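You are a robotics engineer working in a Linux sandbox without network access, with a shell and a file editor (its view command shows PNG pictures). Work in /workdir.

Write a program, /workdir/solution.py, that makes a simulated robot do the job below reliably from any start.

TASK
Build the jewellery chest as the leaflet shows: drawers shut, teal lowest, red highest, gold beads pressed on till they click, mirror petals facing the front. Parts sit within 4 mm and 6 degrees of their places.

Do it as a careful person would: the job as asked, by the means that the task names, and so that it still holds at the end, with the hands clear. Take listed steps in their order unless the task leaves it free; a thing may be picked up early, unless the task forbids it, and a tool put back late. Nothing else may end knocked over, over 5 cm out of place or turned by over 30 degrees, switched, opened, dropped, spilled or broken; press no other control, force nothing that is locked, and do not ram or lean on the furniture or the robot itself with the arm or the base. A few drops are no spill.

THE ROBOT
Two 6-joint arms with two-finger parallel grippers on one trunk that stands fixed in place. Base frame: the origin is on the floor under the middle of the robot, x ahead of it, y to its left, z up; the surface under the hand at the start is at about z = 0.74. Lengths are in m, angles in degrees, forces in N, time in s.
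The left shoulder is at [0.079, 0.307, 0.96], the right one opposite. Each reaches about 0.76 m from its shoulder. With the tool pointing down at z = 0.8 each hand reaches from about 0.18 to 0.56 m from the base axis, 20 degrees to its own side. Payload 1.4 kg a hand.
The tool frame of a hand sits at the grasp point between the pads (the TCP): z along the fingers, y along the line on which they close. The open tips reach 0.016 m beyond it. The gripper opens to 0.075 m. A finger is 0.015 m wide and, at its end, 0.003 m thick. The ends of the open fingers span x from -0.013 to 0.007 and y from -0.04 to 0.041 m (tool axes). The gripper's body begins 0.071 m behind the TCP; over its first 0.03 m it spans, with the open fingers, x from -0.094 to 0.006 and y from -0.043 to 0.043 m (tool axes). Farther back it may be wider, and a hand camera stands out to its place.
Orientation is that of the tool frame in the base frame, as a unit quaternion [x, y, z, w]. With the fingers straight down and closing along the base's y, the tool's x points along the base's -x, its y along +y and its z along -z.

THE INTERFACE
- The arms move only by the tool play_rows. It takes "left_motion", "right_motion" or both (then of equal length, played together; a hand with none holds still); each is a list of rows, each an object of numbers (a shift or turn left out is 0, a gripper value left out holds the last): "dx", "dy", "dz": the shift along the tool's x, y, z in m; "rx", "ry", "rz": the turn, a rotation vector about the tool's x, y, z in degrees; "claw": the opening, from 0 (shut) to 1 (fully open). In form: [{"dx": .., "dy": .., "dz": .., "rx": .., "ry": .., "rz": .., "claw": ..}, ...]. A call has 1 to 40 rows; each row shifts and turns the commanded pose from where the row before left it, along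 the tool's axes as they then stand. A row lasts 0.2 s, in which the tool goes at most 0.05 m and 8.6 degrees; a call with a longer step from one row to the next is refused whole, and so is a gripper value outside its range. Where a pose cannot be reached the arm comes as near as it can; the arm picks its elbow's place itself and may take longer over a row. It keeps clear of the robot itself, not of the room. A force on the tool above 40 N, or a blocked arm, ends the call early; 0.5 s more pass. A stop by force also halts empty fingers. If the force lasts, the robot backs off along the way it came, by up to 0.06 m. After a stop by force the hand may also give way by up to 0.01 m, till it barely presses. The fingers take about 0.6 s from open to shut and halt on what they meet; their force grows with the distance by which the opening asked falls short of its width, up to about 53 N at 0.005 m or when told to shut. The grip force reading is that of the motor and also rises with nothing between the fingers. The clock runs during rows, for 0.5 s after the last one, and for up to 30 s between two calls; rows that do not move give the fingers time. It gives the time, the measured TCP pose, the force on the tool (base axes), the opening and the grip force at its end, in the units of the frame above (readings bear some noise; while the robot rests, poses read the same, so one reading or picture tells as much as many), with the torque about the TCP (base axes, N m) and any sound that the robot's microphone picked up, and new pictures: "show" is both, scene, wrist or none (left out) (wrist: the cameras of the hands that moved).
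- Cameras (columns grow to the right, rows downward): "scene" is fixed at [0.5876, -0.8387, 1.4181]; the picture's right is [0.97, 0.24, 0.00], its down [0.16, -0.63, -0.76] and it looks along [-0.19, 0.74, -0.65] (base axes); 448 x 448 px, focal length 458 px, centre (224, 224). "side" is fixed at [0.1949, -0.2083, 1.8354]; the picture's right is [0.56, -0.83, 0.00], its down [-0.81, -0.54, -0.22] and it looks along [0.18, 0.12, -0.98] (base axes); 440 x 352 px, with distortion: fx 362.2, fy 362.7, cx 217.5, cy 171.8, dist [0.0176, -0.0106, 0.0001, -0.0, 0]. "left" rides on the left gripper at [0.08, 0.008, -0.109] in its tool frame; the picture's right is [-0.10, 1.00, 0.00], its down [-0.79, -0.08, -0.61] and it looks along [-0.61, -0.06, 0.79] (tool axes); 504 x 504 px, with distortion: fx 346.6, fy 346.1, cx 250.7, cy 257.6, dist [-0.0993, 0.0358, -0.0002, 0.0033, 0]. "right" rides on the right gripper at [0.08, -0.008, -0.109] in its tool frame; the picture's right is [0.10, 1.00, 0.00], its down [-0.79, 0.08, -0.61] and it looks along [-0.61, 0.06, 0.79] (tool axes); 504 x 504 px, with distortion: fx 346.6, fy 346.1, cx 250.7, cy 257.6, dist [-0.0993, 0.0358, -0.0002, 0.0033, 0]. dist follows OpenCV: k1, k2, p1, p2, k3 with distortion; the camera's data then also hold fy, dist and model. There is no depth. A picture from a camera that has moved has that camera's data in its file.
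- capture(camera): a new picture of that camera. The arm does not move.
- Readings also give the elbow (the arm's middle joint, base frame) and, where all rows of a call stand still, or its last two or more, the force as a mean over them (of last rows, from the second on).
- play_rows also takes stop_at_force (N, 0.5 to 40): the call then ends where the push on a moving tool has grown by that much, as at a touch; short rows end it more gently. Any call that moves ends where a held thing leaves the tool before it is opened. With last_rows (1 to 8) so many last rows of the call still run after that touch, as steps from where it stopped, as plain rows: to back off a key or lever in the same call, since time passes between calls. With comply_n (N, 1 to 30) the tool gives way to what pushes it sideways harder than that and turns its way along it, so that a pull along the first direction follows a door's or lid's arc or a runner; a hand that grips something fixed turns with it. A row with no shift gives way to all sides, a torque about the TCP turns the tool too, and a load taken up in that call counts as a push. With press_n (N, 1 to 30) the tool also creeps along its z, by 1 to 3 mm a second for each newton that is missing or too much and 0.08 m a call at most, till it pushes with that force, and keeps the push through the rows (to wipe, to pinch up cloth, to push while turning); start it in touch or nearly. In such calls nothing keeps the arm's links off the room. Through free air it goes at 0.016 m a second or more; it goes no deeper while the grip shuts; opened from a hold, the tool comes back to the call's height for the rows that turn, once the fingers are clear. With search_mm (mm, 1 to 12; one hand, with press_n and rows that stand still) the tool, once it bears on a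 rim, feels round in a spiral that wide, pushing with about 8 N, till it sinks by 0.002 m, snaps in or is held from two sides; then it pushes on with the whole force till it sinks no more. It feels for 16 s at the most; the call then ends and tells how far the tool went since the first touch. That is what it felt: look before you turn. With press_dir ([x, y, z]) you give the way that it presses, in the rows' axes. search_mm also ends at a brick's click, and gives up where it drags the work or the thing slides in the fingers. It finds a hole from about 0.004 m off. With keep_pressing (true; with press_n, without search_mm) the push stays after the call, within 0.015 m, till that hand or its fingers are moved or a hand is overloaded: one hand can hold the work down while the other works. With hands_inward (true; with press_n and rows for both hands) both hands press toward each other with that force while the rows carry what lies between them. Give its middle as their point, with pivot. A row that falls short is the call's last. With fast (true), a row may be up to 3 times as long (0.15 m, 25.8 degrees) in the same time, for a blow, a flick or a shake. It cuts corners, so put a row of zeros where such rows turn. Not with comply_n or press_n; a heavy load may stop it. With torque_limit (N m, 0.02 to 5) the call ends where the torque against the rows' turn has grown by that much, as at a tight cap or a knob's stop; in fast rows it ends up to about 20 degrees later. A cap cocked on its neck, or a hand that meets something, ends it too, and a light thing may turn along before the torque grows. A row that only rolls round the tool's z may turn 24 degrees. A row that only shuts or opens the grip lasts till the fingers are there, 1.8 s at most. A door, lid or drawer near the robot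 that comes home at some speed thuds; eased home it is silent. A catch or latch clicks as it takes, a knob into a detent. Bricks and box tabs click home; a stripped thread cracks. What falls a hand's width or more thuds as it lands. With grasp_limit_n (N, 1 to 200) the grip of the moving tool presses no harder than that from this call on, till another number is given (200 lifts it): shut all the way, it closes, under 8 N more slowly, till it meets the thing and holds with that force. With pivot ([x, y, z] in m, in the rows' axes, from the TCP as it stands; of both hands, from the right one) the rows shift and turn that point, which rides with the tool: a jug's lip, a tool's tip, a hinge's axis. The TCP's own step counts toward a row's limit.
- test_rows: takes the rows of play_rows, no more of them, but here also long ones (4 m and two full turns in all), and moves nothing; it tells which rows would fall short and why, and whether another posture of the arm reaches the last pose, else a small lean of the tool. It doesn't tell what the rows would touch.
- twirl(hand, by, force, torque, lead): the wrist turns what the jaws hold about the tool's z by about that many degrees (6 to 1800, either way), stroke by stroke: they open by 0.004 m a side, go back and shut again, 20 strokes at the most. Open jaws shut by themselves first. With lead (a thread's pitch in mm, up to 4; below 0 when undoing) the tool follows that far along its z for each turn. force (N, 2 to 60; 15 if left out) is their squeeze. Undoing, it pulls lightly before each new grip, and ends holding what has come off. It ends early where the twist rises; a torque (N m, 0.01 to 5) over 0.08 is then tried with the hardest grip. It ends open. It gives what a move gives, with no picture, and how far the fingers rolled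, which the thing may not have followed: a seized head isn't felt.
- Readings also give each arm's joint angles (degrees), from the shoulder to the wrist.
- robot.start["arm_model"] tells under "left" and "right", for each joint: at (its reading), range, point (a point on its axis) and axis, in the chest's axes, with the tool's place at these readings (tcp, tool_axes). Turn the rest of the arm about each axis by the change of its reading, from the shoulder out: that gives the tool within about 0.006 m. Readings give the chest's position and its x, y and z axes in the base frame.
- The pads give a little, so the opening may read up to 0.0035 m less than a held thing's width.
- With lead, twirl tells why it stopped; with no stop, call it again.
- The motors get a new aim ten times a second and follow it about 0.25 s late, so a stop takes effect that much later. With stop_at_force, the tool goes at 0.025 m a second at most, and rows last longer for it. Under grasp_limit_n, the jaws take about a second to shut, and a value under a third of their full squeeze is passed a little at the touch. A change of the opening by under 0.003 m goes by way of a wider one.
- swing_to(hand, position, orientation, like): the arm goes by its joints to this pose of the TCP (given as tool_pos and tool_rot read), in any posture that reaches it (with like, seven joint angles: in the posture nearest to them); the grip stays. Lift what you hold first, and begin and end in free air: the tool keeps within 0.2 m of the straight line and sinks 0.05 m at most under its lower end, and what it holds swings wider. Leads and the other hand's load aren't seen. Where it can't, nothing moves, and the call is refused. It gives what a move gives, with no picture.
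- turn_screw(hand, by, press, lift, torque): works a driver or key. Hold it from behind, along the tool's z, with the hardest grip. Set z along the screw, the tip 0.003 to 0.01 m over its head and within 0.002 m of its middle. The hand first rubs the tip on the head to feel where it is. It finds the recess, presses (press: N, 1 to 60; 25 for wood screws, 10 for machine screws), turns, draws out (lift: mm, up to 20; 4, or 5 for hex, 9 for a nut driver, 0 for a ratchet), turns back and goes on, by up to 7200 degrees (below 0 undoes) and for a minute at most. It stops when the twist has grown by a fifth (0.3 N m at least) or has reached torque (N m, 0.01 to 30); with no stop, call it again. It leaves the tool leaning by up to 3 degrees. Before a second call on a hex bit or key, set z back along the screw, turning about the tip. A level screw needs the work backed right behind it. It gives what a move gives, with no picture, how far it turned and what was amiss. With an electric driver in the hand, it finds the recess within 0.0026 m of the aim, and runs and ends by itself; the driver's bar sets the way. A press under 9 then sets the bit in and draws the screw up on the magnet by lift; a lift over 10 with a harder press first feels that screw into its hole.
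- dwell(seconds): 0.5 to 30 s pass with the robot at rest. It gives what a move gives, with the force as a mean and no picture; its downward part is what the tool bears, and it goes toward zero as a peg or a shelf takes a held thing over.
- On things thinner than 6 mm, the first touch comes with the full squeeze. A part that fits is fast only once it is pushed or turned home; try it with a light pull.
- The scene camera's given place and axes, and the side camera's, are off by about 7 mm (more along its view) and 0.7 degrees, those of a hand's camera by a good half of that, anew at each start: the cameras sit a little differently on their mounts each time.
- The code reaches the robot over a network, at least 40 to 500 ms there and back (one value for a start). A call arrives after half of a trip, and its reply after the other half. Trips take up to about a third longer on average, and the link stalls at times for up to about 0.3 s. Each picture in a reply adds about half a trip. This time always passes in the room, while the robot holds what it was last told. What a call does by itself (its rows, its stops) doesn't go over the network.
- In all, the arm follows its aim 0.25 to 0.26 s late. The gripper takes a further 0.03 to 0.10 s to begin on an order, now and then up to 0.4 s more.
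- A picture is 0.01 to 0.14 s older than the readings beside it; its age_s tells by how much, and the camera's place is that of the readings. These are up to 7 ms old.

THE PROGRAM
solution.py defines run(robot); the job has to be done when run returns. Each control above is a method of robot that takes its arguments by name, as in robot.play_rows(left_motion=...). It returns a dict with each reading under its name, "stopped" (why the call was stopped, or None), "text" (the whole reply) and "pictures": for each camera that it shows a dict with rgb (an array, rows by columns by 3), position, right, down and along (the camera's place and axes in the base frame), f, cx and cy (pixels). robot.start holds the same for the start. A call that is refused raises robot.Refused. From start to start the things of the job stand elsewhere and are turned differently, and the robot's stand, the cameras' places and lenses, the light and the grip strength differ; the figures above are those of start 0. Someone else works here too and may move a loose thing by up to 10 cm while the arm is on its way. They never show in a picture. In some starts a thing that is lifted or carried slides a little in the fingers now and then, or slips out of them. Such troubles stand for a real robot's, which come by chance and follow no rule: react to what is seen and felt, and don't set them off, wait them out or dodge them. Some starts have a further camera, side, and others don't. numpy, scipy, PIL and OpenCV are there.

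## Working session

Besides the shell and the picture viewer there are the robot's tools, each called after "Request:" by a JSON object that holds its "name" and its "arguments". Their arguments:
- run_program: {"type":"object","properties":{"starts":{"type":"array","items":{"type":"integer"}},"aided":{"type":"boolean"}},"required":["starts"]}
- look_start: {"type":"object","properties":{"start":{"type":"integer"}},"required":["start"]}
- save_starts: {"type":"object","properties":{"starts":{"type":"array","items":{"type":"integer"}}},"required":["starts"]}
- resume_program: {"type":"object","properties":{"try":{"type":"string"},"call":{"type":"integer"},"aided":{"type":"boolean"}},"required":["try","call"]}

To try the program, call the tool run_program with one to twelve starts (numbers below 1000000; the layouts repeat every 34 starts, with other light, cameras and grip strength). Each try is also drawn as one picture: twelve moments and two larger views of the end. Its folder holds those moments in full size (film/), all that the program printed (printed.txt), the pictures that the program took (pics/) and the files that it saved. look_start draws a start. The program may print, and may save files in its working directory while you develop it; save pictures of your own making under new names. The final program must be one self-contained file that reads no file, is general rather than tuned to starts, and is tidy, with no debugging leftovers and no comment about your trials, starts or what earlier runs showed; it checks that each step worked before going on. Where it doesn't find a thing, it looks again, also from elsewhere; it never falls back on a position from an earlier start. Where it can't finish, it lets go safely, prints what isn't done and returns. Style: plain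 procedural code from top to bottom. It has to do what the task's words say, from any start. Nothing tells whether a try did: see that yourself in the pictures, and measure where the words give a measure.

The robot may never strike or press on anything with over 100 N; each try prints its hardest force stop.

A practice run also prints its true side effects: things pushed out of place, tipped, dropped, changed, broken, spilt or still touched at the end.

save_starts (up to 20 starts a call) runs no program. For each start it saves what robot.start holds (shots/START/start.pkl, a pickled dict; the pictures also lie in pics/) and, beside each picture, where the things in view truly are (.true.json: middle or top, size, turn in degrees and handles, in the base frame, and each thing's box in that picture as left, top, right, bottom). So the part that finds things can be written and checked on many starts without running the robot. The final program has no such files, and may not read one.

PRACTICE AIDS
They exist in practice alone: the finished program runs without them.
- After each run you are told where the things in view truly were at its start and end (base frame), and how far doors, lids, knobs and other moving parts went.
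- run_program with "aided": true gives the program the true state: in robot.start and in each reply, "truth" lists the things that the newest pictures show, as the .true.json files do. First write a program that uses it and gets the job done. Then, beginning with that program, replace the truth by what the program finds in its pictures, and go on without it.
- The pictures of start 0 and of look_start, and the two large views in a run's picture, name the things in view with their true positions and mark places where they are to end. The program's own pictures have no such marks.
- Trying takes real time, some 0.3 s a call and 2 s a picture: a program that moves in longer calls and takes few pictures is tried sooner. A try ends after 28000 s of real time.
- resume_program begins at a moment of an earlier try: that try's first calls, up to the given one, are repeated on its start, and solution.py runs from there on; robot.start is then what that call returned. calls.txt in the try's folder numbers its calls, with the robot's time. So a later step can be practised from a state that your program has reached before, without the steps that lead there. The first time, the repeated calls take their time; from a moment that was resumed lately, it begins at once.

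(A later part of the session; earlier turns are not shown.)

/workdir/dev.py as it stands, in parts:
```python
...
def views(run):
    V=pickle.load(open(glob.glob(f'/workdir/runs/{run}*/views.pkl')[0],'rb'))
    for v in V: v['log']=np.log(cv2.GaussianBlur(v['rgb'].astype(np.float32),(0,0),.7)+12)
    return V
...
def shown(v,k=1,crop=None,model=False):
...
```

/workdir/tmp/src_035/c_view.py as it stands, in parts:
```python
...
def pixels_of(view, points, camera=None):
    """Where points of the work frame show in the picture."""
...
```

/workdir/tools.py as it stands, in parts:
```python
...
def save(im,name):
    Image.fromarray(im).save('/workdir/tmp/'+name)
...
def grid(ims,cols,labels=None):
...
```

```bash
cd /workdir && for d in runs/03[4-6]*; do awk -v d=$(basename $d) '/=====/{on=($0~/bead/); if(on) printf "\n%s %s:", substr(d,3), $3} on&&/> take_aim/{printf " AIM"; a=1} on&&/> peck/{a=0} on&&/tip/{sub(/.*tip /,""); printf " tip%s",$0} on&&/> rub/{printf " rub"} on&&/pecked/{printf " pk(%s %s %s)",substr($3,2),$4,$5} on&&/> steady/{s=1} on&&/shove/{if($3=="25.00") s=1; else {s=0; printf " |"}} on&&/push/&&!s{printf " %s,%s",substr($3,2),$5} on&&/snap/{printf " SNAP"} on&&/pop/{printf " POP"} on&&/inspect/{printf " insp=%s",$3}' $d/log.txt; done | cut -c1-260
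cat > tmp/v1.py <<'EOF'
exec(open('/workdir/dev.py').read())
A=views('036_start129'); B=views('036_start106')
def zoom(v,p=(-53,0,74.5),r=63,k=4):
    c=pixels_of(v,np.array([p]))[0]; x,y=np.clip(c,r,504-r); return shown(v,k,(x-r,y-r,x+r,y+r))
save(grid([zoom(A[77]),zoom(A[78]),zoom(A[79]),zoom(B[61]),zoom(B[62]),zoom(B[64])],3),'a.png')
EOF
python tmp/v1.py
```

```text
4_start70 first: AIM tip[7.5 -1.2 0.1] pk(-2 -1.2 0.1) | SNAP 1.1,0.1 insp=-0.70
4_start70 second: AIM tip[4.5 0.9 0.3] pk(-5 0.9 0.2) | 1.7,1.4 4.9,3.5 10.4,-1.7 11.4,-0.9 rub | 0.5,0.2 rub | 0.4,0.2 rub AIM tip[8 -0.6 0.2] pk(-1.5 -0.6 0.2) | SNAP 2.3,0.3 insp=0.08
4_start70 third: AIM tip[6.4 0.1 -1.4] pk(-3.1 0.1 -1.4) | 2.6,1 5.6,-2.1 8.8,-2.5 10.5,-1.7 rub | 3.3,2.1 rub | 3.8,3 rub AIM tip[7.5 0.1 -0.3] pk(-2 0.1 -0.3) | 4.6,-1.1 8.6,0.5 rub SNAP insp=1.41
4_start72 first: AIM tip[4.1 -0.1 -0.5] rub SNAP pk(-1.3 0.3 0.1) insp=0.33
4_start72 second: AIM tip[7.3 0.2 0.5] pk(-2.2 0.2 0.5) | SNAP 2.1,0.3 insp=0.45
4_start72 third: AIM tip[6.8 0.3 -0.5] pk(-2.7 0.3 -0.5) | 2.6,-1 4.2,-1.8 9,-1.3 rub | 2.5,0.3 rub | 3,2 rub AIM tip[7.9 0.6 0.7] pk(-1.6 0.6 0.7) | 5.4,-0.1 11.2,4.1 rub | 3.4,2.7 rub | 4.5,3.3 rub AIM tip[7 -0.1 0.5] pk(-2.5 -0.1 0.5) | 4,0.6 8.8,4.1 rub | 
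5_start109 first: AIM tip[7.7 0.5 -0.3] pk(-1.8 0.5 -0.3) | 2.2,-0.1 SNAP 2.9,0.1 insp=-1.03
5_start109 second: AIM tip[8 -0.7 0.1] pk(-1.5 -0.7 0.1) | SNAP 1.7,-0.1 insp=0.03
5_start109 third: AIM tip[7.2 -0.5 -0.6] pk(-2.3 -0.6 -0.6) | 1.7,0 SNAP 3.3,1 insp=-0.52
5_start40 first: AIM tip[8.3 0.5 -0.5] pk(-1.2 0.5 -0.5) | SNAP 1.6,0.2 insp=-0.54
5_start40 second: AIM tip[6.3 0.6 1.1] pk(-3.2 0.6 1.1) | SNAP 1.3,-0.5 insp=2.56 | 4.6,-1.1 6.4,-1.6 7.4,-2.4 7.6,-3.2 8.1,-3.1 8.4,-3 9,-2.9 insp=-0.16
5_start40 third: AIM tip[9 -0.5 1.4] pk(-0.5 -0.5 1.4) SNAP insp=-0.04
5_start44 first: AIM tip[8 -0.7 -0.1] pk(-1.5 -0.7 0) | SNAP 0.8,-0.5 insp=-0.18
5_start44 second: AIM tip[7.5 0.2 0.4] pk(-2 0.2 0.5) | SNAP 2.6,0 insp=0.35
5_start44 third: AIM tip[8 -0.3 0.8] pk(-1.5 -0.3 0.8) | SNAP 1.8,0.1 insp=0.89
6_start106 first: AIM tip[6.3 0.8 -0.3] pk(-3.2 0.8 -0.3) | SNAP 1.3,-0.7 POP insp=1.34 | 4.5,-0.1 SNAP 6.2,-0.2 insp=-0.20
6_start106 second: AIM tip[5.4 0 0.3] pk(-4.1 0 0.3) | 0.8,-0.6 1.3,-1 1.5,-1.9 2.5,-2.3 2.9,-2.4 rub | -0.8,-3.8 -0.2,-3.8 0.2,-4.2 0.6,-4.4 rub | -1,-0.8 -0.7,-0.8 -0.3,-0.9 rub insp=None
6_start106 third: AIM tip[7.4 0.7 -0.1] pk(-2.1 0.6 -0.1) | SNAP 2.3,-0.8 insp=0.56
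6_start129 first: AIM tip[2.7 -1.8 -2.8] rub tip[2.8 -2.3 -3] rub tip[4.2 -1.4 -0.1] rub pk(0 -1.7 -0.4) | SNAP 0.5,0.1 insp=1.74 | 4.8,0.3 6.6,0.6 7.2,-0.6 insp=-0.69
6_start129 second: AIM tip[4 0.1 -1.7] rub pk(0.8 1.6 -3.7) | 1.4,-4.1 1.6,-6.3 1.9,-7.7 2.4,-8.4 2.7,-8.5 2.9,-8.4 rub | -0.6,-1.7 -0.3,-1.8 0.2,-1.8 rub | -0.3,-0.2 0,-0.2 rub insp=None
6_start129 third: AIM tip[7.7 0.4 0.7] pk(-1.8 0.4 0.6) | SNAP 4.6,-0.1 insp=0.90
```

View /workdir/tmp/a.png

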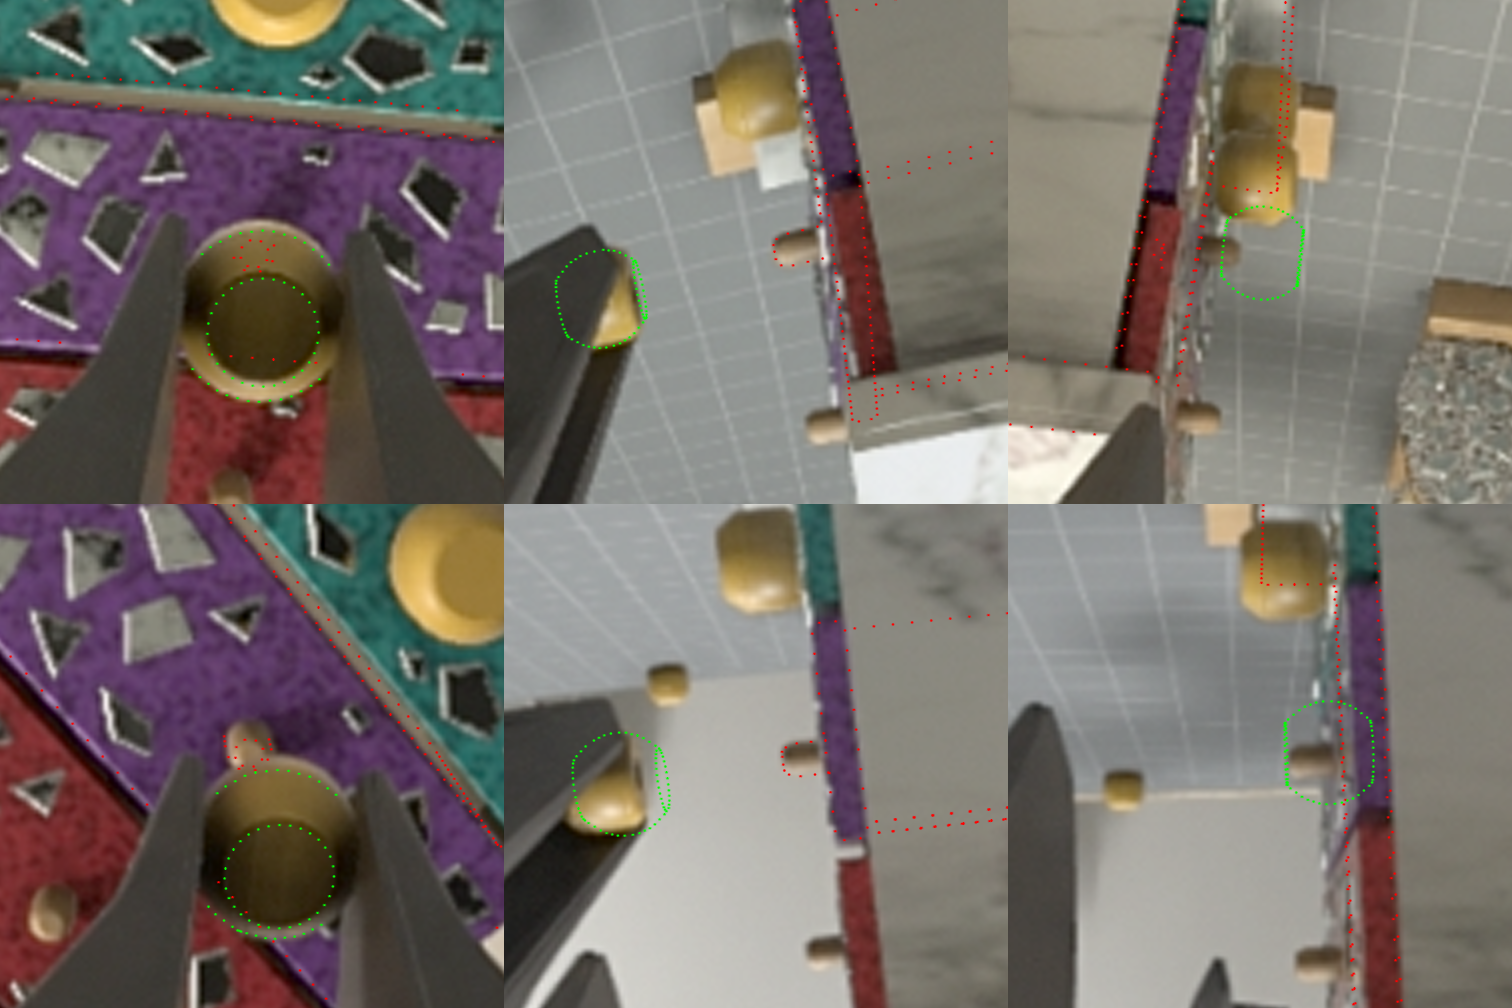

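```bash
cd /workdir && W=130 ./lg 036_start106 "===== first short" 150 | grep -v 'fit [0-9]* plinth' | awk '/===== tall/{exit} {print}' | head -90; W=130 ./lg 036_start129 "===== second short" 30 | grep -v 'fit [0-9]* plinth'
```

```text
1038 ===== first short petal
1038 plan first short petal 2.3s [('right', 0, -4, 31, 0.0, 0.5, -0.9, 26)]
1038 > pick first short petal
 1056 look#70 r  [0.4 -1.6 0.4 0 0 -0.2]
 1056 fit 70 short [0.4 0.2 0 -0.2 -0.1 0.8] 0.97
  1062 claw right 0.00 -> 26.70
1064 > put first short petal T[20.5 -36.5 152.5 0 0 -90]
 1069 !! stopped in row 17 (right hand): the held thing left the tool; the commanded pose is now the measured one ['heard: thud', 
 1069 travel FAILED right
1069 < put False 
1069 > find first short petal
 1073 look#71 r  [-0.8 1.3 0.8 -0.2 -0.1 0.2]
 1073 fit 71 short [3.4 5.3 1 -0.5 1 -2.8] 0.13
 1073 fit 71 short [5.8 5.6 1.4 -0.3 1.9 -4.3] 0.13
 1084 look#72 l  [-0.2 -0.1 0.1 0 0 0.1]
 1084 fit 72 short [6.3 -1.2 1.4 -1.1 0.6 2.8] 0.19
 1084 fit 72 short [6.6 -6.4 1.7 -0.7 1.7 3.8] 0.17
 1099 look#73 r  [-0.2 1.4 -0.3 -0.1 0.1 0.2]
 1099 fit 73 short [-1.1 -2.3 -0.4 0 0.3 0] 0.25
 1099 fit 73 short [0.2 1.9 0.1 -0.8 0.9 2.1] 0.20
 1110 look#74 r  [0 1.2 -0.3 -0.1 0 0.1]
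 1110 fit 74 short [2.1 -2.7 0.5 0.3 0.2 -1.5] 0.26
 1110 fit 74 short [3.1 0.1 0.6 0 -0.5 -0.7] 0.31
 1116 look#75 r  [-1.1 1.5 0.2 -0.1 -0.1 0.2]
 1116 fit 75 short [7.8 -0.5 0 0.1 -0.3 1.9] 0.27
 1116 fit 75 short [8.1 -0.9 -0.1 0.1 -0.1 1] 0.27
 1122 look#76 r  [-0.5 1.2 -0.1 -0.1 0.1 0.2]
 1122 fit 76 short [0.2 -5.9 -0.2 0.2 0 4.6] 0.24
 1122 fit 76 short [0.4 -5.5 -0.2 0.1 -0.1 4.2] 0.22
 1132 look#77 l  [0.3 0 -0.1 0.1 0 0.1]
 1132 fit 77 short [-2.1 0 -0.3 0.4 -0.3 -2] 0.13
 1132 fit 77 short [-1.6 -0.4 -0.2 -0.1 0.2 0.5] 0.16
 1136 look#78 l  [-1.5 0 -0.6 0 0 0]
 1136 fit 78 short [1.1 3.8 -0.2 -0.8 -0.5 -3.4] 0.21
 1136 fit 78 short [1.2 -3.9 0.3 -0.3 0.1 2.3] 0.15
 1145 look#79 r  [0.3 -0.9 0 0.1 0.1 -0.2]
 1145 fit 79 short [0 2.1 0 -0.9 -0.8 3.2] 0.25
 1145 fit 79 short [1.3 -1.1 0.3 0.3 0.3 -0.9] 0.28
 1151 look#80 r  [-0.9 0.5 -0.3 0 -0.1 0]
 1151 fit 80 short [-1.7 4.4 0.1 -0.1 -0.3 5.7] 0.26
 1151 fit 80 short [12 -2.9 0.5 0 -0.7 -1.9] 0.35
 1160 look#81 l  [-0.5 0.3 0.5 0.1 0 0.1]
 1160 fit 81 short [-1.1 -0.1 -0.1 0 0 -0.1] 0.00
 1160 fit 81 short [0.3 0.3 0 0 0 -0.2] 0.00
 1164 look#82 l  [-1.6 -0.8 0.1 0 0.1 -0.2]
 1164 fit 82 short [-0.7 -0.6 -0.1 0 -0.1 -0.1] 0.00
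 1164 fit 82 short [-2.5 0.2 -0.2 0.2 -0.1 -1.1] 0.01
 1172 look#83 r  [0.3 -0.5 -0.1 0 0 -0.3]
 1172 fit 83 short [1.2 1.6 -0.1 0 -0.2 -1.6] 0.10
 1172 fit 83 short [1.5 1 0 0.1 0 -1.1] 0.11
 1176 look#84 r  [-1 0.1 -0.6 -0.1 0 -0.2]
 1176 fit 84 short [2.8 1.5 0.3 -1 0.6 2.9] 0.16
 1176 fit 84 short [-3.4 -3.1 0 -0.1 -0.1 0.7] 0.14
 1181 look#85 r  [0.3 1.6 -0.8 -0.1 -0.2 0]
 1181 fit 85 short [0 6.2 -0.2 -0.5 -0.2 -4.1] 0.14
 1181 fit 85 short [0.8 3.7 0 -0.4 -0.1 -1.8] 0.16
 1186 look#86 r  [0.3 1.5 -0.2 -0.1 0 0.1]
 1186 fit 86 short [0.9 -5 0.5 -0.2 -0.8 -4.7] 0.10
 1186 fit 86 short [1.1 -3.8 0.4 -0.1 -0.3 -1.5] 0.08
1186 < find False cpu 47.3
1186 ===== second short petal
1186 plan second short petal 1.8s [('right', 0, -5, 30, 0.0, 0.7, -0.7, 26)]
1186 > pick second short petal
 1200 look#87 r  [0.9 -1.9 0 0.1 0.1 -0.1]
 1200 fit 87 short [0.3 0.5 0.2 -0.1 0 0.1] 0.89
  1208 claw right 0.00 -> 26.70
1210 > put second short petal T[20.5 36.5 152.5 0 0 -90]
 1221 > take_aim second short petal T[20.5 36.5 152.5 0 0 -90]
  1221 look#88 r  [2.3 -1 0.3 0 0.3 -0.1]
  1221 fit 88 top [0.5 -0.2 0.2 -0.1 0.1 0.1] 0.92
  1226 look#89 l  [-0.2 2.9 1 0 0 0.2]
  1226 fit 89 top [0.5 0.3 0.1 0 0 -0.1] 0.78
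  1226 fit 88 89 short [-1.5 0.2 1.6 0.1 -0.6 0.2] 0.80
 1229 > peck second short petal T[20.5 36.5 152.5 0 0 -90] arr
  1231 stroke r [7.9 2.2 1.3 0.7 -2.2 -0.2]  tip [9.4 2.6 1.5]
  1231 > rub right [0 0 -1] -3
  1236 stroke r [1.5 1.9 1.6 1 -2 -0.1]  tip [2.8 2.6 1.7]
  1236 > rub right [0 0 -1] -3
  1241 stroke r [-0.2 -0.5 1.2 0.8 -1.6 -0.1]  tip [0.9 0 1.3]
  1241 > rub right [0 0 -1] -3
  1247 stroke r [0.4 0.4 1.6 0.7 -1.9 0]  tip [1.6 0.9 1.7]
  1247 > rub right [0 0 -1] -3
  1249 pecked [1.4 0.8 12.1 0.6 -2.4 0]
 1249 < peck False 
1257 < put False 
1257 plan second short petal 1.8s [('right', 0, -4, 28, 0.0, 0.7, -0.7, 26)]
1257 > put second short petal T[20.5 36.5 152.5 0 0 -90]
 1270 > take_aim second short petal T[20.5 36.5 152.5 0 0 -90]
  1270 look#90 r  [1.7 -0.5 0.2 0 0.3 -0.2]
  1270 fit 90 top [0 -0.8 0.1 0 0 0.1] 0.92
1683 ===== second short petal
1683 plan second short petal 1.8s [('right', 0, -4, 31, 0.0, 0.5, -0.9, 26)]
1683 > pick second short petal
 1700 look#96 r  [-0.2 0.1 0.7 -0.2 0 -0.1]
 1700 fit 96 short [0 0 -0.1 -0.1 -0.1 0.1] 0.82
1700 < pick False 
1700 > find second short petal
 1711 look#97 l  [-2 0.6 -1.3 -0.1 0 0.1]
 1711 fit 97 short [-0.6 -0.1 -0.2 0.2 0.1 -0.2] 0.85
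1711 plan second short petal 2.1s [('right', 0, -4, 31, 0.0, 0.5, -0.9, 26)]
1711 > pick second short petal
 1726 look#98 r  [0.1 -0.2 0.3 -0.2 0 -0.1]
 1726 fit 98 short [0.4 0.2 0.1 -0.1 0 0.2] 0.81
1726 < pick False 
1726 > find second short petal
 1737 look#99 l  [-1.8 0.3 -1.3 0 -0.2 0.2]
 1737 fit 99 short [1 -0.4 0.1 0 0.2 0.5] 0.79
 1737 fit 99 bead [0 0 0 0 0 0] 0.00
1737 plan second short petal 6.0s [('left', -1, 0, 44, 0.3, 0.0, -1.0, 5), ('right', 7, 0, -2, -1.0, 0.0, 0.3, 5), ('left', -7, 0,
1737 > pick second short petal
 1750 look#100 l  [-1.8 -0.2 -1 0 0 0]
 1750 fit 100 short [0.4 0.4 -0.2 0.3 -0.3 -0.5] 0.86
  1756 claw left 0.00 -> 6.10
1758 > hand_over second short petal
 1768 look#101 r  [-0.9 0.4 -1.1 0 -0.2 -0.2]
 1768 fit 101 short [-0.1 1.9 1.2 -0.1 -0.5 -0.4] 0.89
 1777 look#102 r  [-0.1 -0.6 0.1 0.2 0.1 0]
 1777 fit 102 short [0.9 -0.1 -0.1 0 0.4 -0.3] 0.83
  1784 claw right 0.00 -> 6.60
  1786 claw left 28.10 -> 28.30
```

```bash
cd /workdir && W=130 ./lg 036_start106 "^1257 plan" 60 | grep -v 'fit [0-9]* plinth' | head -56; cat > tmp/v1.py <<'EOF'
exec(open('/workdir/dev.py').read())
B=views('036_start106')
def zoom(v,p=(20,36,160),r=84,k=3):
    c=pixels_of(v,np.array([p]))[0]; x,y=np.clip(c,r,504-r); return shown(v,k,(x-r,y-r,x+r,y+r))
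save(grid([shown(B[71]),shown(B[72]),shown(B[73]),zoom(B[88]),zoom(B[89]),zoom(B[91])],3),'a.png')
EOF
python tmp/v1.py
```

```text
1257 plan second short petal 1.8s [('right', 0, -4, 28, 0.0, 0.7, -0.7, 26)]
1257 > put second short petal T[20.5 36.5 152.5 0 0 -90]
 1270 > take_aim second short petal T[20.5 36.5 152.5 0 0 -90]
  1270 look#90 r  [1.7 -0.5 0.2 0 0.3 -0.2]
  1270 fit 90 top [0 -0.8 0.1 0 0 0.1] 0.92
  1275 look#91 l  [0.1 2.2 1.3 0 0 0.1]
  1275 fit 91 top [0.2 0.2 -0.1 0 0 -0.1] 0.89
  1275 fit 90 91 short [0.2 -0.4 0.3 -0.1 2 0.1] 0.84
 1284 > peck second short petal T[20.5 36.5 152.5 0 0 -90] arr
  1286 stroke r [5.2 2.2 1.2 0.6 -1.5 -0.1]  tip [6.2 2.6 1.4]
  1286 > rub right [0 0 -1] -3
  1292 stroke r [-1.4 0.4 -7.5 0.3 -0.3 0.4]  tip [-1.2 0.6 -7.4]
  1292 pecked [-1 0.1 3.1 0.3 -0.3 0.4]
 1292 > drive second short petal T[20.5 36.5 152.5 0 0 -90]
  1292 shove 5.07
  1292   push [1.8 -0.1 -1.7 0.1 -1 -0.3] lead [-3.1 0.6 -10.5 -0.3 1.3 -0.1] F [1.0, 1.0, 3.0]
  1293   push [3.5 0.6 -2.1 0.3 -1.5 -0.4] lead [-5.6 -0.2 -15.2 -0.6 2.2 0.1] F [0.2, -0.1, 4.7]
  1294   push [2.6 0.3 -2.2 0.3 -1.5 -0.2] lead [-6.2 -0.1 -17.1 -0.6 2.8 0.1] F [0.4, 0.9, 3.4]
  1297 claw right 48.70 -> 48.80
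1300 > seat second short petal T[20.5 36.5 152.5 0 0 -90]
 1304 look#92 r UNPLACED None
 1304 fit 92 top [-0.4 -1.6 0.3 0 -0.2 -0.4] 0.86
 1304 fit 92 short [0 0 -3.1 -0.3 0.2 -0.4] 0.81
 1304 inspect -0.42 [0 0 -0.4 -0.3 0.2 -0.4]
1304 ===== tall petal
1304 plan tall petal 3.2s [('left', -1, 0, 55, 0.3, 0.0, -1.0, 5), ('right', 6, 0, -4, -0.9, 0.0, 0.5, 5), ('left', -7, 0, 57, 1.0
1304 > pick tall petal
 1320 look#93 l  [-1.9 -1.5 -0.4 0 -0.1 -0.3]
 1320 fit 93 tall [1 0.1 0.2 0.6 0.2 0.2] 0.73
  1324 claw left 0.00 -> 5.90
1326 > hand_over tall petal
 1337 look#94 r  [-0.9 -1 0.2 0 0 -0.1]
 1337 fit 94 tall [1.1 2.4 -0.6 0.5 -0.6 -0.1] 0.98
 1345 look#95 r  [-0.2 -1.4 0.7 0.2 0 -0.1]
 1345 fit 95 tall [-1.2 0 -0.3 -0.1 0.8 0.3] 0.74
  1354 claw right 0.00 -> 6.40
  1356 claw left 27.90 -> 28.10
1358 > hand_over tall petal
 1376 look#96 l  [-1.4 -0.1 -0.8 0.1 -0.1 0]
 1376 fit 96 tall [1.1 -2.6 -4.5 -2.3 -0.4 -0.5] 0.87
 1385 look#97 l  [-1.2 0.6 0.1 0 -0.4 0.1]
 1385 fit 97 tall [-2 -0.8 -1.3 -0.6 1.6 0.8] 0.88
  1391 claw left 0.00 -> 6.60
  1393 claw right 28.30 -> 28.00
1396 > put tall petal T[20.5 0 152.5 0 0 -90]
1416 < put False 
1416 plan tall petal 1.7s [('left', -8, 0, 57, 1.0, 0.0, -0.0, 6)]
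1416 > put tall petal T[20.5 0 152.5 0 0 -90]
 1426 > take_aim tall petal T[20.5 0 152.5 0 0 -90]
  1426 look#98 l UNPLACED None
  1426 fit 98 top [0 0 0 0 0 0] 0.00
  1430 look#99 r  [-0.2 -0.1 0 -0.1 -0.1 -0.3]
  1430 fit 99 top [0.7 -0.7 0 0 0 -0.1] 0.88
  1435 look#100 r  [2.5 15.4 0.4 0 0.8 -0.3]
  1435 fit 100 top [0 -0.3 0 0 0.1 0] 0.47
  1435 fit 99 100 tall [2.8 2.6 -1.8 -3.2 1 0.3] 0.78
```

View /workdir/tmp/a.png

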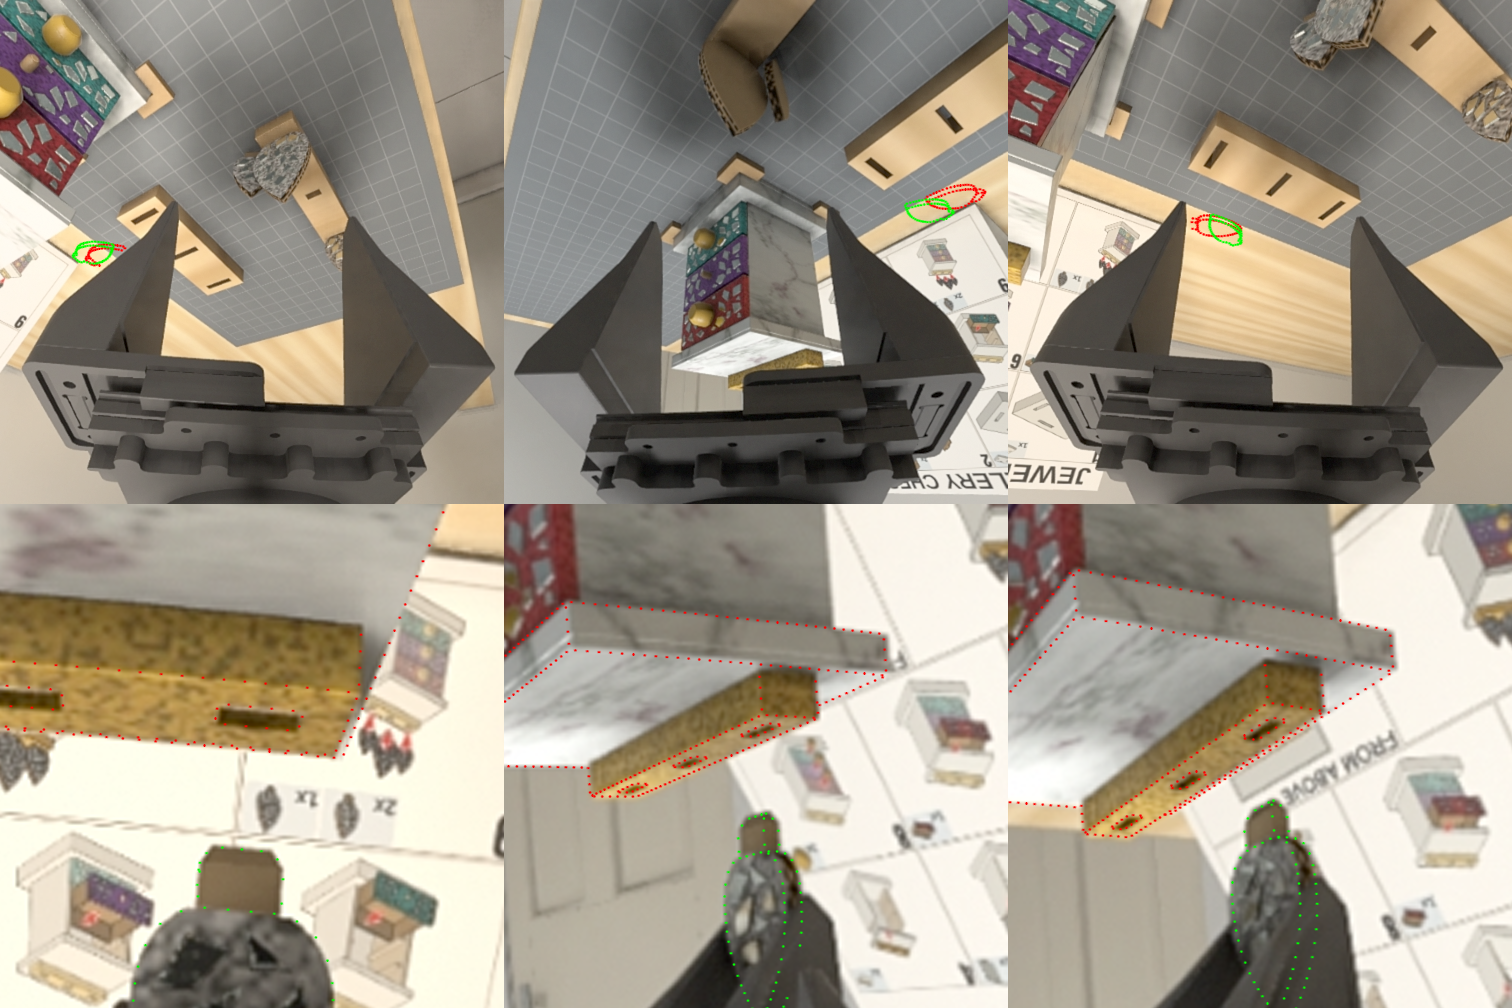

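```bash
cd /workdir && grep -l 'left the tool' runs/*/log.txt runs/*/printed.txt 2>/dev/null; grep -c . runs/03*/log.txt | wc -l; grep -h 'thud' runs/*/log.txt | cut -c1-100 | head; for d in runs/02[5-9]* runs/03*; do [ -f $d/log.txt ] && awk -v d=$(basename $d) '/> (pick|find)/{m=$3} /> (put|hand_over|seat|grip)/{m=""} m!=""&&/ fit /{printf "%s:%s:%s ", substr(m,1,1),substr($4,1,3),$NF} END{print ""}' $d/log.txt; done | tr ' ' '\n' | grep . | awk -F: '{k=$1":"$2; a[k]=a[k]" "substr($3,2)} END{for(k in a) print k, a[k]}' | sort | while read k v; do echo "$k $(echo $v | tr ' ' '\n' | sed 's/^\.00$/1.0/' | sort | head -28 | tr '\n' ' ') n=$(echo $v | wc -w)"; done
```

```text
runs/036_start106/log.txt
24
  1494 !! None ['heard: thud']
 1162 !! None ['heard: thud']
  914 !! None ['heard: thud, thud']
 1069 !! stopped in row 17 (right hand): the held thing left the tool; the commanded pose is now the
f:bac .80 .83 .84 .85 .85 .86 .88 .88 .90 .90 .92 .92 .93 .93 .94 .94 .95 .95 .95 .95 .95 .96 .96 .96 .96 .97 .97 .98  n=31
f:bea .32 .51 .55 .62 .64 .65 .65 .66 .67 .67 .67 .67 .68 .69 .69 .69 .69 .69 .69 .70 .70 .70 .70 .70 .71 .71 .71 .71  n=96
f:pur .03 .22 .23 .30 .32 .36 .37 .40 .45 .54 .57 .69 .78 .79 .79 .81 .81 .82 .82 .82 .83 .84 .84 .84 .84 .85 .85 .85  n=59
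f:red .73 .78 .80 .81 .81 .81 .82 .82 .82 .83 .83 .83 .83 .84 .85 .85 .85 .85 .85 .87 .89 .89 .92 .93 .93 .94 .96 .99  n=28
f:sho .01 .03 .05 .06 .07 .07 .08 .09 .10 .10 .11 .11 .11 .11 .12 .12 .12 .12 .13 .13 .13 .13 .13 .13 .13 .14 .14 .15  n=154
f:sid .77 .77 .78 .80 .80 .80 .81 .81 .81 .82 .82 .82 .83 .84 .84 .84 .85 .85 .86 .86 .86 .86 .86 .86 .86 .86 .86 .87  n=58
f:tal .76 .76 .76 .77 .77 .78 .78 .79 .79 .79 .79 .81 .81 .82 .84 .84 .84 .85 .88 .88 .88 .88 .89 .89 .90 .90 .90 .90  n=30
f:tea .82 .82 .83 .84 .86 .86 .87 .87 .87 .87 .87 .87 .87 .88 .88 .88 .88 .88 .89 .89 .89 .89 .89 .89 .90 .90 .90 .90  n=34
f:top .14 .49 .52 .64 .73 .77 .79 .79 .79 .80 .80 .81 .82 .82 .85 .86 .86 .86 .88 .88 .88 .89 .91 .92 .93 .93 .95 .95  n=31
p:bac .71 .73 .73 .75 .77 .77 .78 .81 .82 .85 .86 .87 .87 .88 .89 .89 .89 .90 .91 .93 .94 .94 .94 .96 .96 .97  n=26
p:bea .28 .46 .48 .52 .55 .75 .76 .84 .85 .87 .88 .88 .88 .90 .91 .93 .93 .98 .98 .98 .99 .99 1.0 1.0 1.0 1.0 1.0 1.0  n=30
p:pur .41 .44 .46 .47 .71 .72 .72 .73 .74 .75 .76 .76 .76 .79 .82 .83 .86 .87 .89 .90 .90 1.0  n=22
p:red .78 .79 .79 .81 .81 .82 .83 .86 .86  n=9
p:sho .65 .77 .81 .81 .82 .83 .84 .86 .86 .89 .90 .91 .91 .92 .94 .94 .97 1.0  n=18
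p:sid .61 .67 .74 .76 .77 .77 .78 .78 .78 .79 .79 .79 .80 .80 .80 .80 .80 .80 .80 .80 .81 .81 .81 .82 .82 .82 .82 .83  n=57
p:tal .65 .67 .70 .73 .73 .76 .76 .79 .82 .83  n=10
p:tea .69 .70 .75 .75 .77 .80 .80 .80 .81 .84 .85 .87 .87 .88 .88 .89 .89 .91  n=18
p:top .13 .54 .56 .60 .71 .76 .78 .78 .81 .82 .86 .87 .89 .89 .89 .89 .90 .90 .92 .94  n=20
```

```bash
cd /workdir && cat src/c_view.py src/d_shape.py
```

```text
# ---------------------------------------------------------------- pictures

GRID = 20.0
GRID_PHASE = np.array([2.0, 0.0])


def new_view(picture):
    """A picture with its lens data, and the camera's pose in the robot's frame as it is given."""
    lens = np.array([[picture["f"], 0, picture["cx"]], [0, picture.get("fy", picture["f"]), picture["cy"]], [0, 0, 1.0]])
    rgb = np.ascontiguousarray(picture["rgb"][..., :3])
    return {"rgb": rgb, "log": np.log(cv2.GaussianBlur(rgb.astype(np.float32), (0, 0), 0.7) + 12),
            "lens": lens, "dist": np.array(picture.get("dist", np.zeros(5)), float),
            "given": given_pose(picture)}


def rays_of(view, pixels):
    """Directions, in the camera's axes, in which these pixels look."""
    flat = cv2.undistortPointsIter(np.asarray(pixels, float).reshape(-1, 1, 2), view["lens"], view["dist"],
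                                   None, None, (3, 20, 1e-9)).reshape(-1, 2)
    return np.c_[flat, np.ones(len(flat))]


def pixels_of(view, points, camera=None):
    """Where points of the work frame show in the picture."""
    local = apply(inverse(view["pose"] if camera is None else camera), points)
    depth = np.maximum(local[..., 2], 1.0)
    x, y = local[..., 0] / depth, local[..., 1] / depth
    (k1, k2, p1, p2, k3), lens = view["dist"], view["lens"]
    r2 = np.minimum(x * x + y * y, 2.0)
    scale = 1 + r2 * (k1 + r2 * (k2 + r2 * k3))
    return np.stack([lens[0, 0] * (x * scale + 2 * p1 * x * y + p2 * (r2 + 2 * x * x)) + lens[0, 2],
                     lens[1, 1] * (y * scale + 2 * p2 * x * y + p1 * (r2 + 2 * y * y)) + lens[1, 2]], -1)


def sample(image, pixels):
    """Interpolated values of an image at an array of pixels."""
    pixels = np.asarray(pixels, np.float32)
    flat = pixels.reshape(-1, 2)
    flat = np.pad(flat, ((0, -len(flat) % 256 or 256), (0, 0))).reshape(-1, 256, 2)
    values = cv2.remap(image, flat[..., 0], flat[..., 1], cv2.INTER_LINEAR, borderMode=cv2.BORDER_REPLICATE)
    return values.reshape((-1,) + image.shape[2:])[:pixels.size // 2].reshape(pixels.shape[:-1] + image.shape[2:])


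def in_picture(view, pixels, margin=3):
    rows, columns = view["rgb"].shape[:2]
    return ((pixels > margin) & (pixels < np.array([columns, rows]) - 1 - margin)).all(-1)


def pale_lines(view):
    """Points on thin pale lines over an even, cool ground, with the lines' normals."""
    grey = np.log(view["rgb"].astype(np.float32).mean(2) + 8)
    gx, gy, xx, xy, yy = (ndimage.gaussian_filter(grey, 1.2, order=order)
                          for order in ((0, 1), (1, 0), (0, 2), (1, 1), (2, 0)))
    half = np.hypot((xx - yy) / 2, xy)
    across, along = (xx + yy) / 2 - half, (xx + yy) / 2 + half
    angle = np.arctan2(2 * xy, xx - yy) / 2 + np.pi / 2
    nx, ny = np.cos(angle), np.sin(angle)
    offset = -(gx * nx + gy * ny) / np.minimum(across, -1e-6)
    crest = (across < -0.008) & (np.abs(along) < -0.35 * across) & (np.abs(offset) * np.maximum(abs(nx), abs(ny)) <= 0.5)
    rows, columns = np.nonzero(crest)
    normals = np.c_[nx[crest], ny[crest]]
    pixels = np.c_[columns, rows] + offset[crest][:, None] * normals
    one, middle, two = (sample(view["log"], pixels + side * normals) for side in (-3.5, 0, 3.5))
    ground = (one + two) / 2
    contrast = (middle - ground).mean(1)
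    good = (in_picture(view, pixels, 4) & (np.abs(one - two).max(1) < 0.09) & (contrast > 0.025) & (contrast < 0.5)
            & (ground[:, 0] - ground[:, 2] < 0.25))
    return pixels[good], normals[good]


def grid_fit(view, pixels, normals, guess, spread):
    """The camera's pose from the board's grid, up to whole squares, and its weight matrix.

    spread tells how far off the guess may be in mm and degrees.  Gives None without enough grid."""
    if len(pixels) < 80:
        return None
    rays = rays_of(view, pixels)
    planes = unit(cross(rays, rays_of(view, pixels + normals[:, ::-1] * [-1, 1])))
    R, centre = guess[:3, :3], guess[:3, 3].copy()
    for width in np.geomspace(max(0.04, np.radians(3 * spread[1])), 0.03, 10):
        outer = planes @ R.T
        across = (np.abs(outer[:, 1]) > np.abs(outer[:, 0])).astype(int)
        miss, A = outer[np.arange(len(outer)), 1 - across], cross(outer, np.eye(3)[1 - across])
        trust, prior = (1 + (miss / width) ** 2) ** -2, 100 / spread[1] ** 4
        pull = prior * np.radians(turn_of(R @ guess[:3, :3].T))
        R = turn(-np.degrees(np.linalg.solve(A.T @ (A * trust[:, None]) + prior * np.eye(3), A.T @ (trust * miss) + pull))) @ R
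    outer = rays @ R.T
    keep = (np.abs(miss) < 0.12) & (outer[:, 2] < -0.15 * length(outer))
    rays, across, slopes = rays[keep], across[keep], outer[keep, :2] / -outer[keep, 2:]
    if len(rays) < 80:
        return None
    apart = length(slopes[::len(rays) // 40, None] - slopes) * centre[2]
    apart = apart[np.minimum(*[((apart < 45) & (across == k)).sum(1) for k in (0, 1)]).argmax()]
    heights = centre[2] + np.arange(-3 * spread[0], 3 * spread[0] + 0.1, 0.5)
    waves = np.stack([np.exp(2j * np.pi / GRID * heights[:, None] * slopes[(apart < 60) & (across == k), k]).sum(1)
                      for k in (0, 1)], 1)
    best = np.abs(waves).sum(1).argmax()
    place = GRID_PHASE - np.angle(waves[best]) * GRID / (2 * np.pi)
    centre = np.r_[place + GRID * np.round((centre[:2] - place) / GRID), heights[best]]
    each, phase, direction = np.arange(len(rays)), GRID_PHASE[across], np.eye(3)[1 - across]
    for reach, width in zip((60, 60, 80, 110, 150, 200, 280, 900, 900, 900), (6, 4, 4, 3, 3, 3, 3, 2, 1.5, 1.5)):
        outer = rays @ R.T
        hit = centre[across] - centre[2] * outer[each, across] / outer[:, 2]
        to_line = np.zeros_like(outer)
        to_line[each, across], to_line[:, 2] = np.round((hit - phase) / GRID) * GRID + phase - centre[across], -centre[2]
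        plane = cross(to_line, direction)
        scale = view["lens"][0, 0] / length((plane @ R)[:, :2])
        miss = (plane * outer).sum(1) * scale
        A = np.c_[cross(outer, direction), np.radians(cross(outer, plane))] * scale[:, None]
        trust = np.clip(1 - (miss / width) ** 2, 0, 1) ** 2 * (apart < reach)
        H = A.T @ (A * trust[:, None])
        step = -np.linalg.solve(H + np.diag([0.02] * 3 + [1.0] * 3), A.T @ (trust * miss))
        centre, R = centre + step[:3], turn(step[3:]) @ R
    hits = np.abs(miss) < 0.8
    if hits.mean() < 0.75 or min((hits & (across == k)).sum() for k in (0, 1)) < 30:
        return None
    return pose(centre, R), H


# ---------------------------------------------------------------- shapes made of convex pieces

def box(x, y, z):
    return np.array([[a, b, c] for a in x for b in y for c in z], float)


def plate(outline, y):
    """An outline of (half width, height) pairs, mirrored in x, between two values of y."""
    return np.array([[side * half, b, z] for half, z in outline for side in (-1, 1) for b in y], float)


def lathed(outline, sides=16):
    """An outline of (radius, height) pairs, turned about z."""
    angles = np.arange(sides) * 2 * np.pi / sides
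    return np.array([[r * np.cos(a), r * np.sin(a), z] for r, z in outline for a in angles])


def spaced(a, b, step):
    count = max(1, int(round(length(b - a) / step)))
    return a + (np.arange(count)[:, None] + 0.5) / count * (b - a)


def colour_of(colour, normal):
    return "card" if colour == "faced" and abs(normal[1]) < 0.9 else colour


def new_shape(pieces, marks=(), step=3.0):
    """Planes, edge points and face points of (colour, corners) pieces; marks are openings on faces.

    A row of edges holds a point, the edge's direction, and the normals of the two faces there.
    A colour that is "faced" is so on its two broad sides only, and plain card around the rim."""
    planes, edges, faces = [], [], []
    for colour, corners in list(pieces) + list(marks):
        hull = ConvexHull(corners)
        normals, own = hull.equations[:, :3], np.unique(hull.equations.round(5) + 0.0, axis=0)
        planes.append(own)
        for i, triangle in enumerate(hull.simplices):
            for k, j in enumerate(hull.neighbors[i]):
                a, b = corners[np.delete(triangle, k)]
                if j > i and normals[i] @ normals[j] < 0.999 and length(b - a) > 0.8:
                    colours = [colour_of(colour, normal) for normal in normals[[i, j]]]
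                    edges += [(len(planes) - 1, colours, [p, unit(b - a), normals[i], normals[j]]) for p in spaced(a, b, step)]
        for plane in own if len(planes) <= len(pieces) else []:
            rim = corners[np.abs(corners @ plane[:3] + plane[3]) < 0.01]
            u = unit(rim[1] - rim[0])
            axes = np.array([u, cross(plane[:3], u)])
            low, high = ((rim - rim[0]) @ axes.T).min(0), ((rim - rim[0]) @ axes.T).max(0)
            spots = np.stack(np.meshgrid(*[spaced(low[[k]], high[[k]], 2 * step) for k in (0, 1)]), -1).reshape(-1, 2)
            spots = rim[0] + spots @ axes
            spots = spots[(spots @ own[:, :3].T + own[:, 3]).max(1) < 0.01]
            faces += [(colour, [p, plane[:3]]) for p in (spots if len(spots) else [rim.mean(0)])]
    most = max(map(len, planes))
    corners = np.vstack([corners for _, corners in pieces])
    shape = {"planes": np.array([np.resize(own, (most, 4)) for own in planes[:len(pieces)]]),
             "pieces": [each for _, each in pieces], "corners": corners, "low": corners.min(0), "high": corners.max(0)}
    owner, colours, edges = (np.array(column) for column in zip(*edges))
    across = 0.3 * (edges[:, 2] - edges[:, 3])
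    bare = np.minimum(distance_to(shape, edges[:, 0] + across), distance_to(shape, edges[:, 0] - across)) > 0.001
    bare |= (owner >= len(pieces)) & (distance_to(shape, edges[:, 0]) > 0.01)
    shape["edges"], shape["edge colours"] = edges[bare], colours[bare]
    colours, faces = (np.array(column) for column in zip(*faces))
    bare = distance_to(shape, faces[:, 0] + 0.2 * faces[:, 1]) > 0.1
    shape["faces"], shape["face colours"] = faces[bare], colours[bare]
    shape["skin"] = np.vstack([corners, shape["edges"][::2, 0], shape["faces"][::2, 0]])
    return shape


def distance_to(shape, points):
    """At least this far are points, given in the shape's frame, from it; below zero inside."""
    planes = shape["planes"]
    heights = points @ planes[..., :3].reshape(-1, 3).T + planes[..., 3].ravel()
    return heights.reshape((len(points),) + planes.shape[:2]).max(2).min(1)


def clearance(points, bodies, enough=30.0):
    """Each point's distance from the nearest of the (shape, pose) bodies, up to `enough`."""
    flat = points.reshape(-1, 3)
    gaps, low, high = np.full(len(flat), float(enough)), flat.min(0), flat.max(0)
    for shape, T in bodies:
        corners = apply(T, shape["corners"])
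        if (corners.min(0) - enough < high).all() and (corners.max(0) + enough > low).all():
            near = np.nonzero(((flat > corners.min(0) - enough) & (flat < corners.max(0) + enough)).all(1))[0]
            gaps[near] = np.minimum(gaps[near], distance_to(shape, apply(inverse(T), flat[near])))
    return gaps.reshape(points.shape[:-1])


def hidden(points, eye, bodies, margin):
    """Which of the points the bodies, grown by the margin, hide from the eye."""
    blocked, rays = np.zeros(len(points), bool), unit(points - eye)
    for shape, T in bodies:
        middle, radius = apply(T, (shape["low"] + shape["high"]) / 2) - eye, length(shape["high"] - shape["low"]) / 2
        near = np.nonzero(~blocked & (length(cross(rays, middle)) < radius + 5))[0]
        normals, offsets = shape["planes"][..., :3], shape["planes"][..., 3] - margin
        here = np.tensordot(apply(inverse(T), points[near]), normals, (1, 2)) + offsets
        there = normals @ apply(inverse(T), eye) + offsets
        share = here / np.where(here == there, 1e-9, here - there)
        enter = np.where(here > 0, np.where(there < 0, share, 2), 0).max(2)
        leave = np.where((here <= 0) & (there > 0), share, 1).min(2)
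        blocked[near] = (enter < leave).any(1)
    return blocked
```

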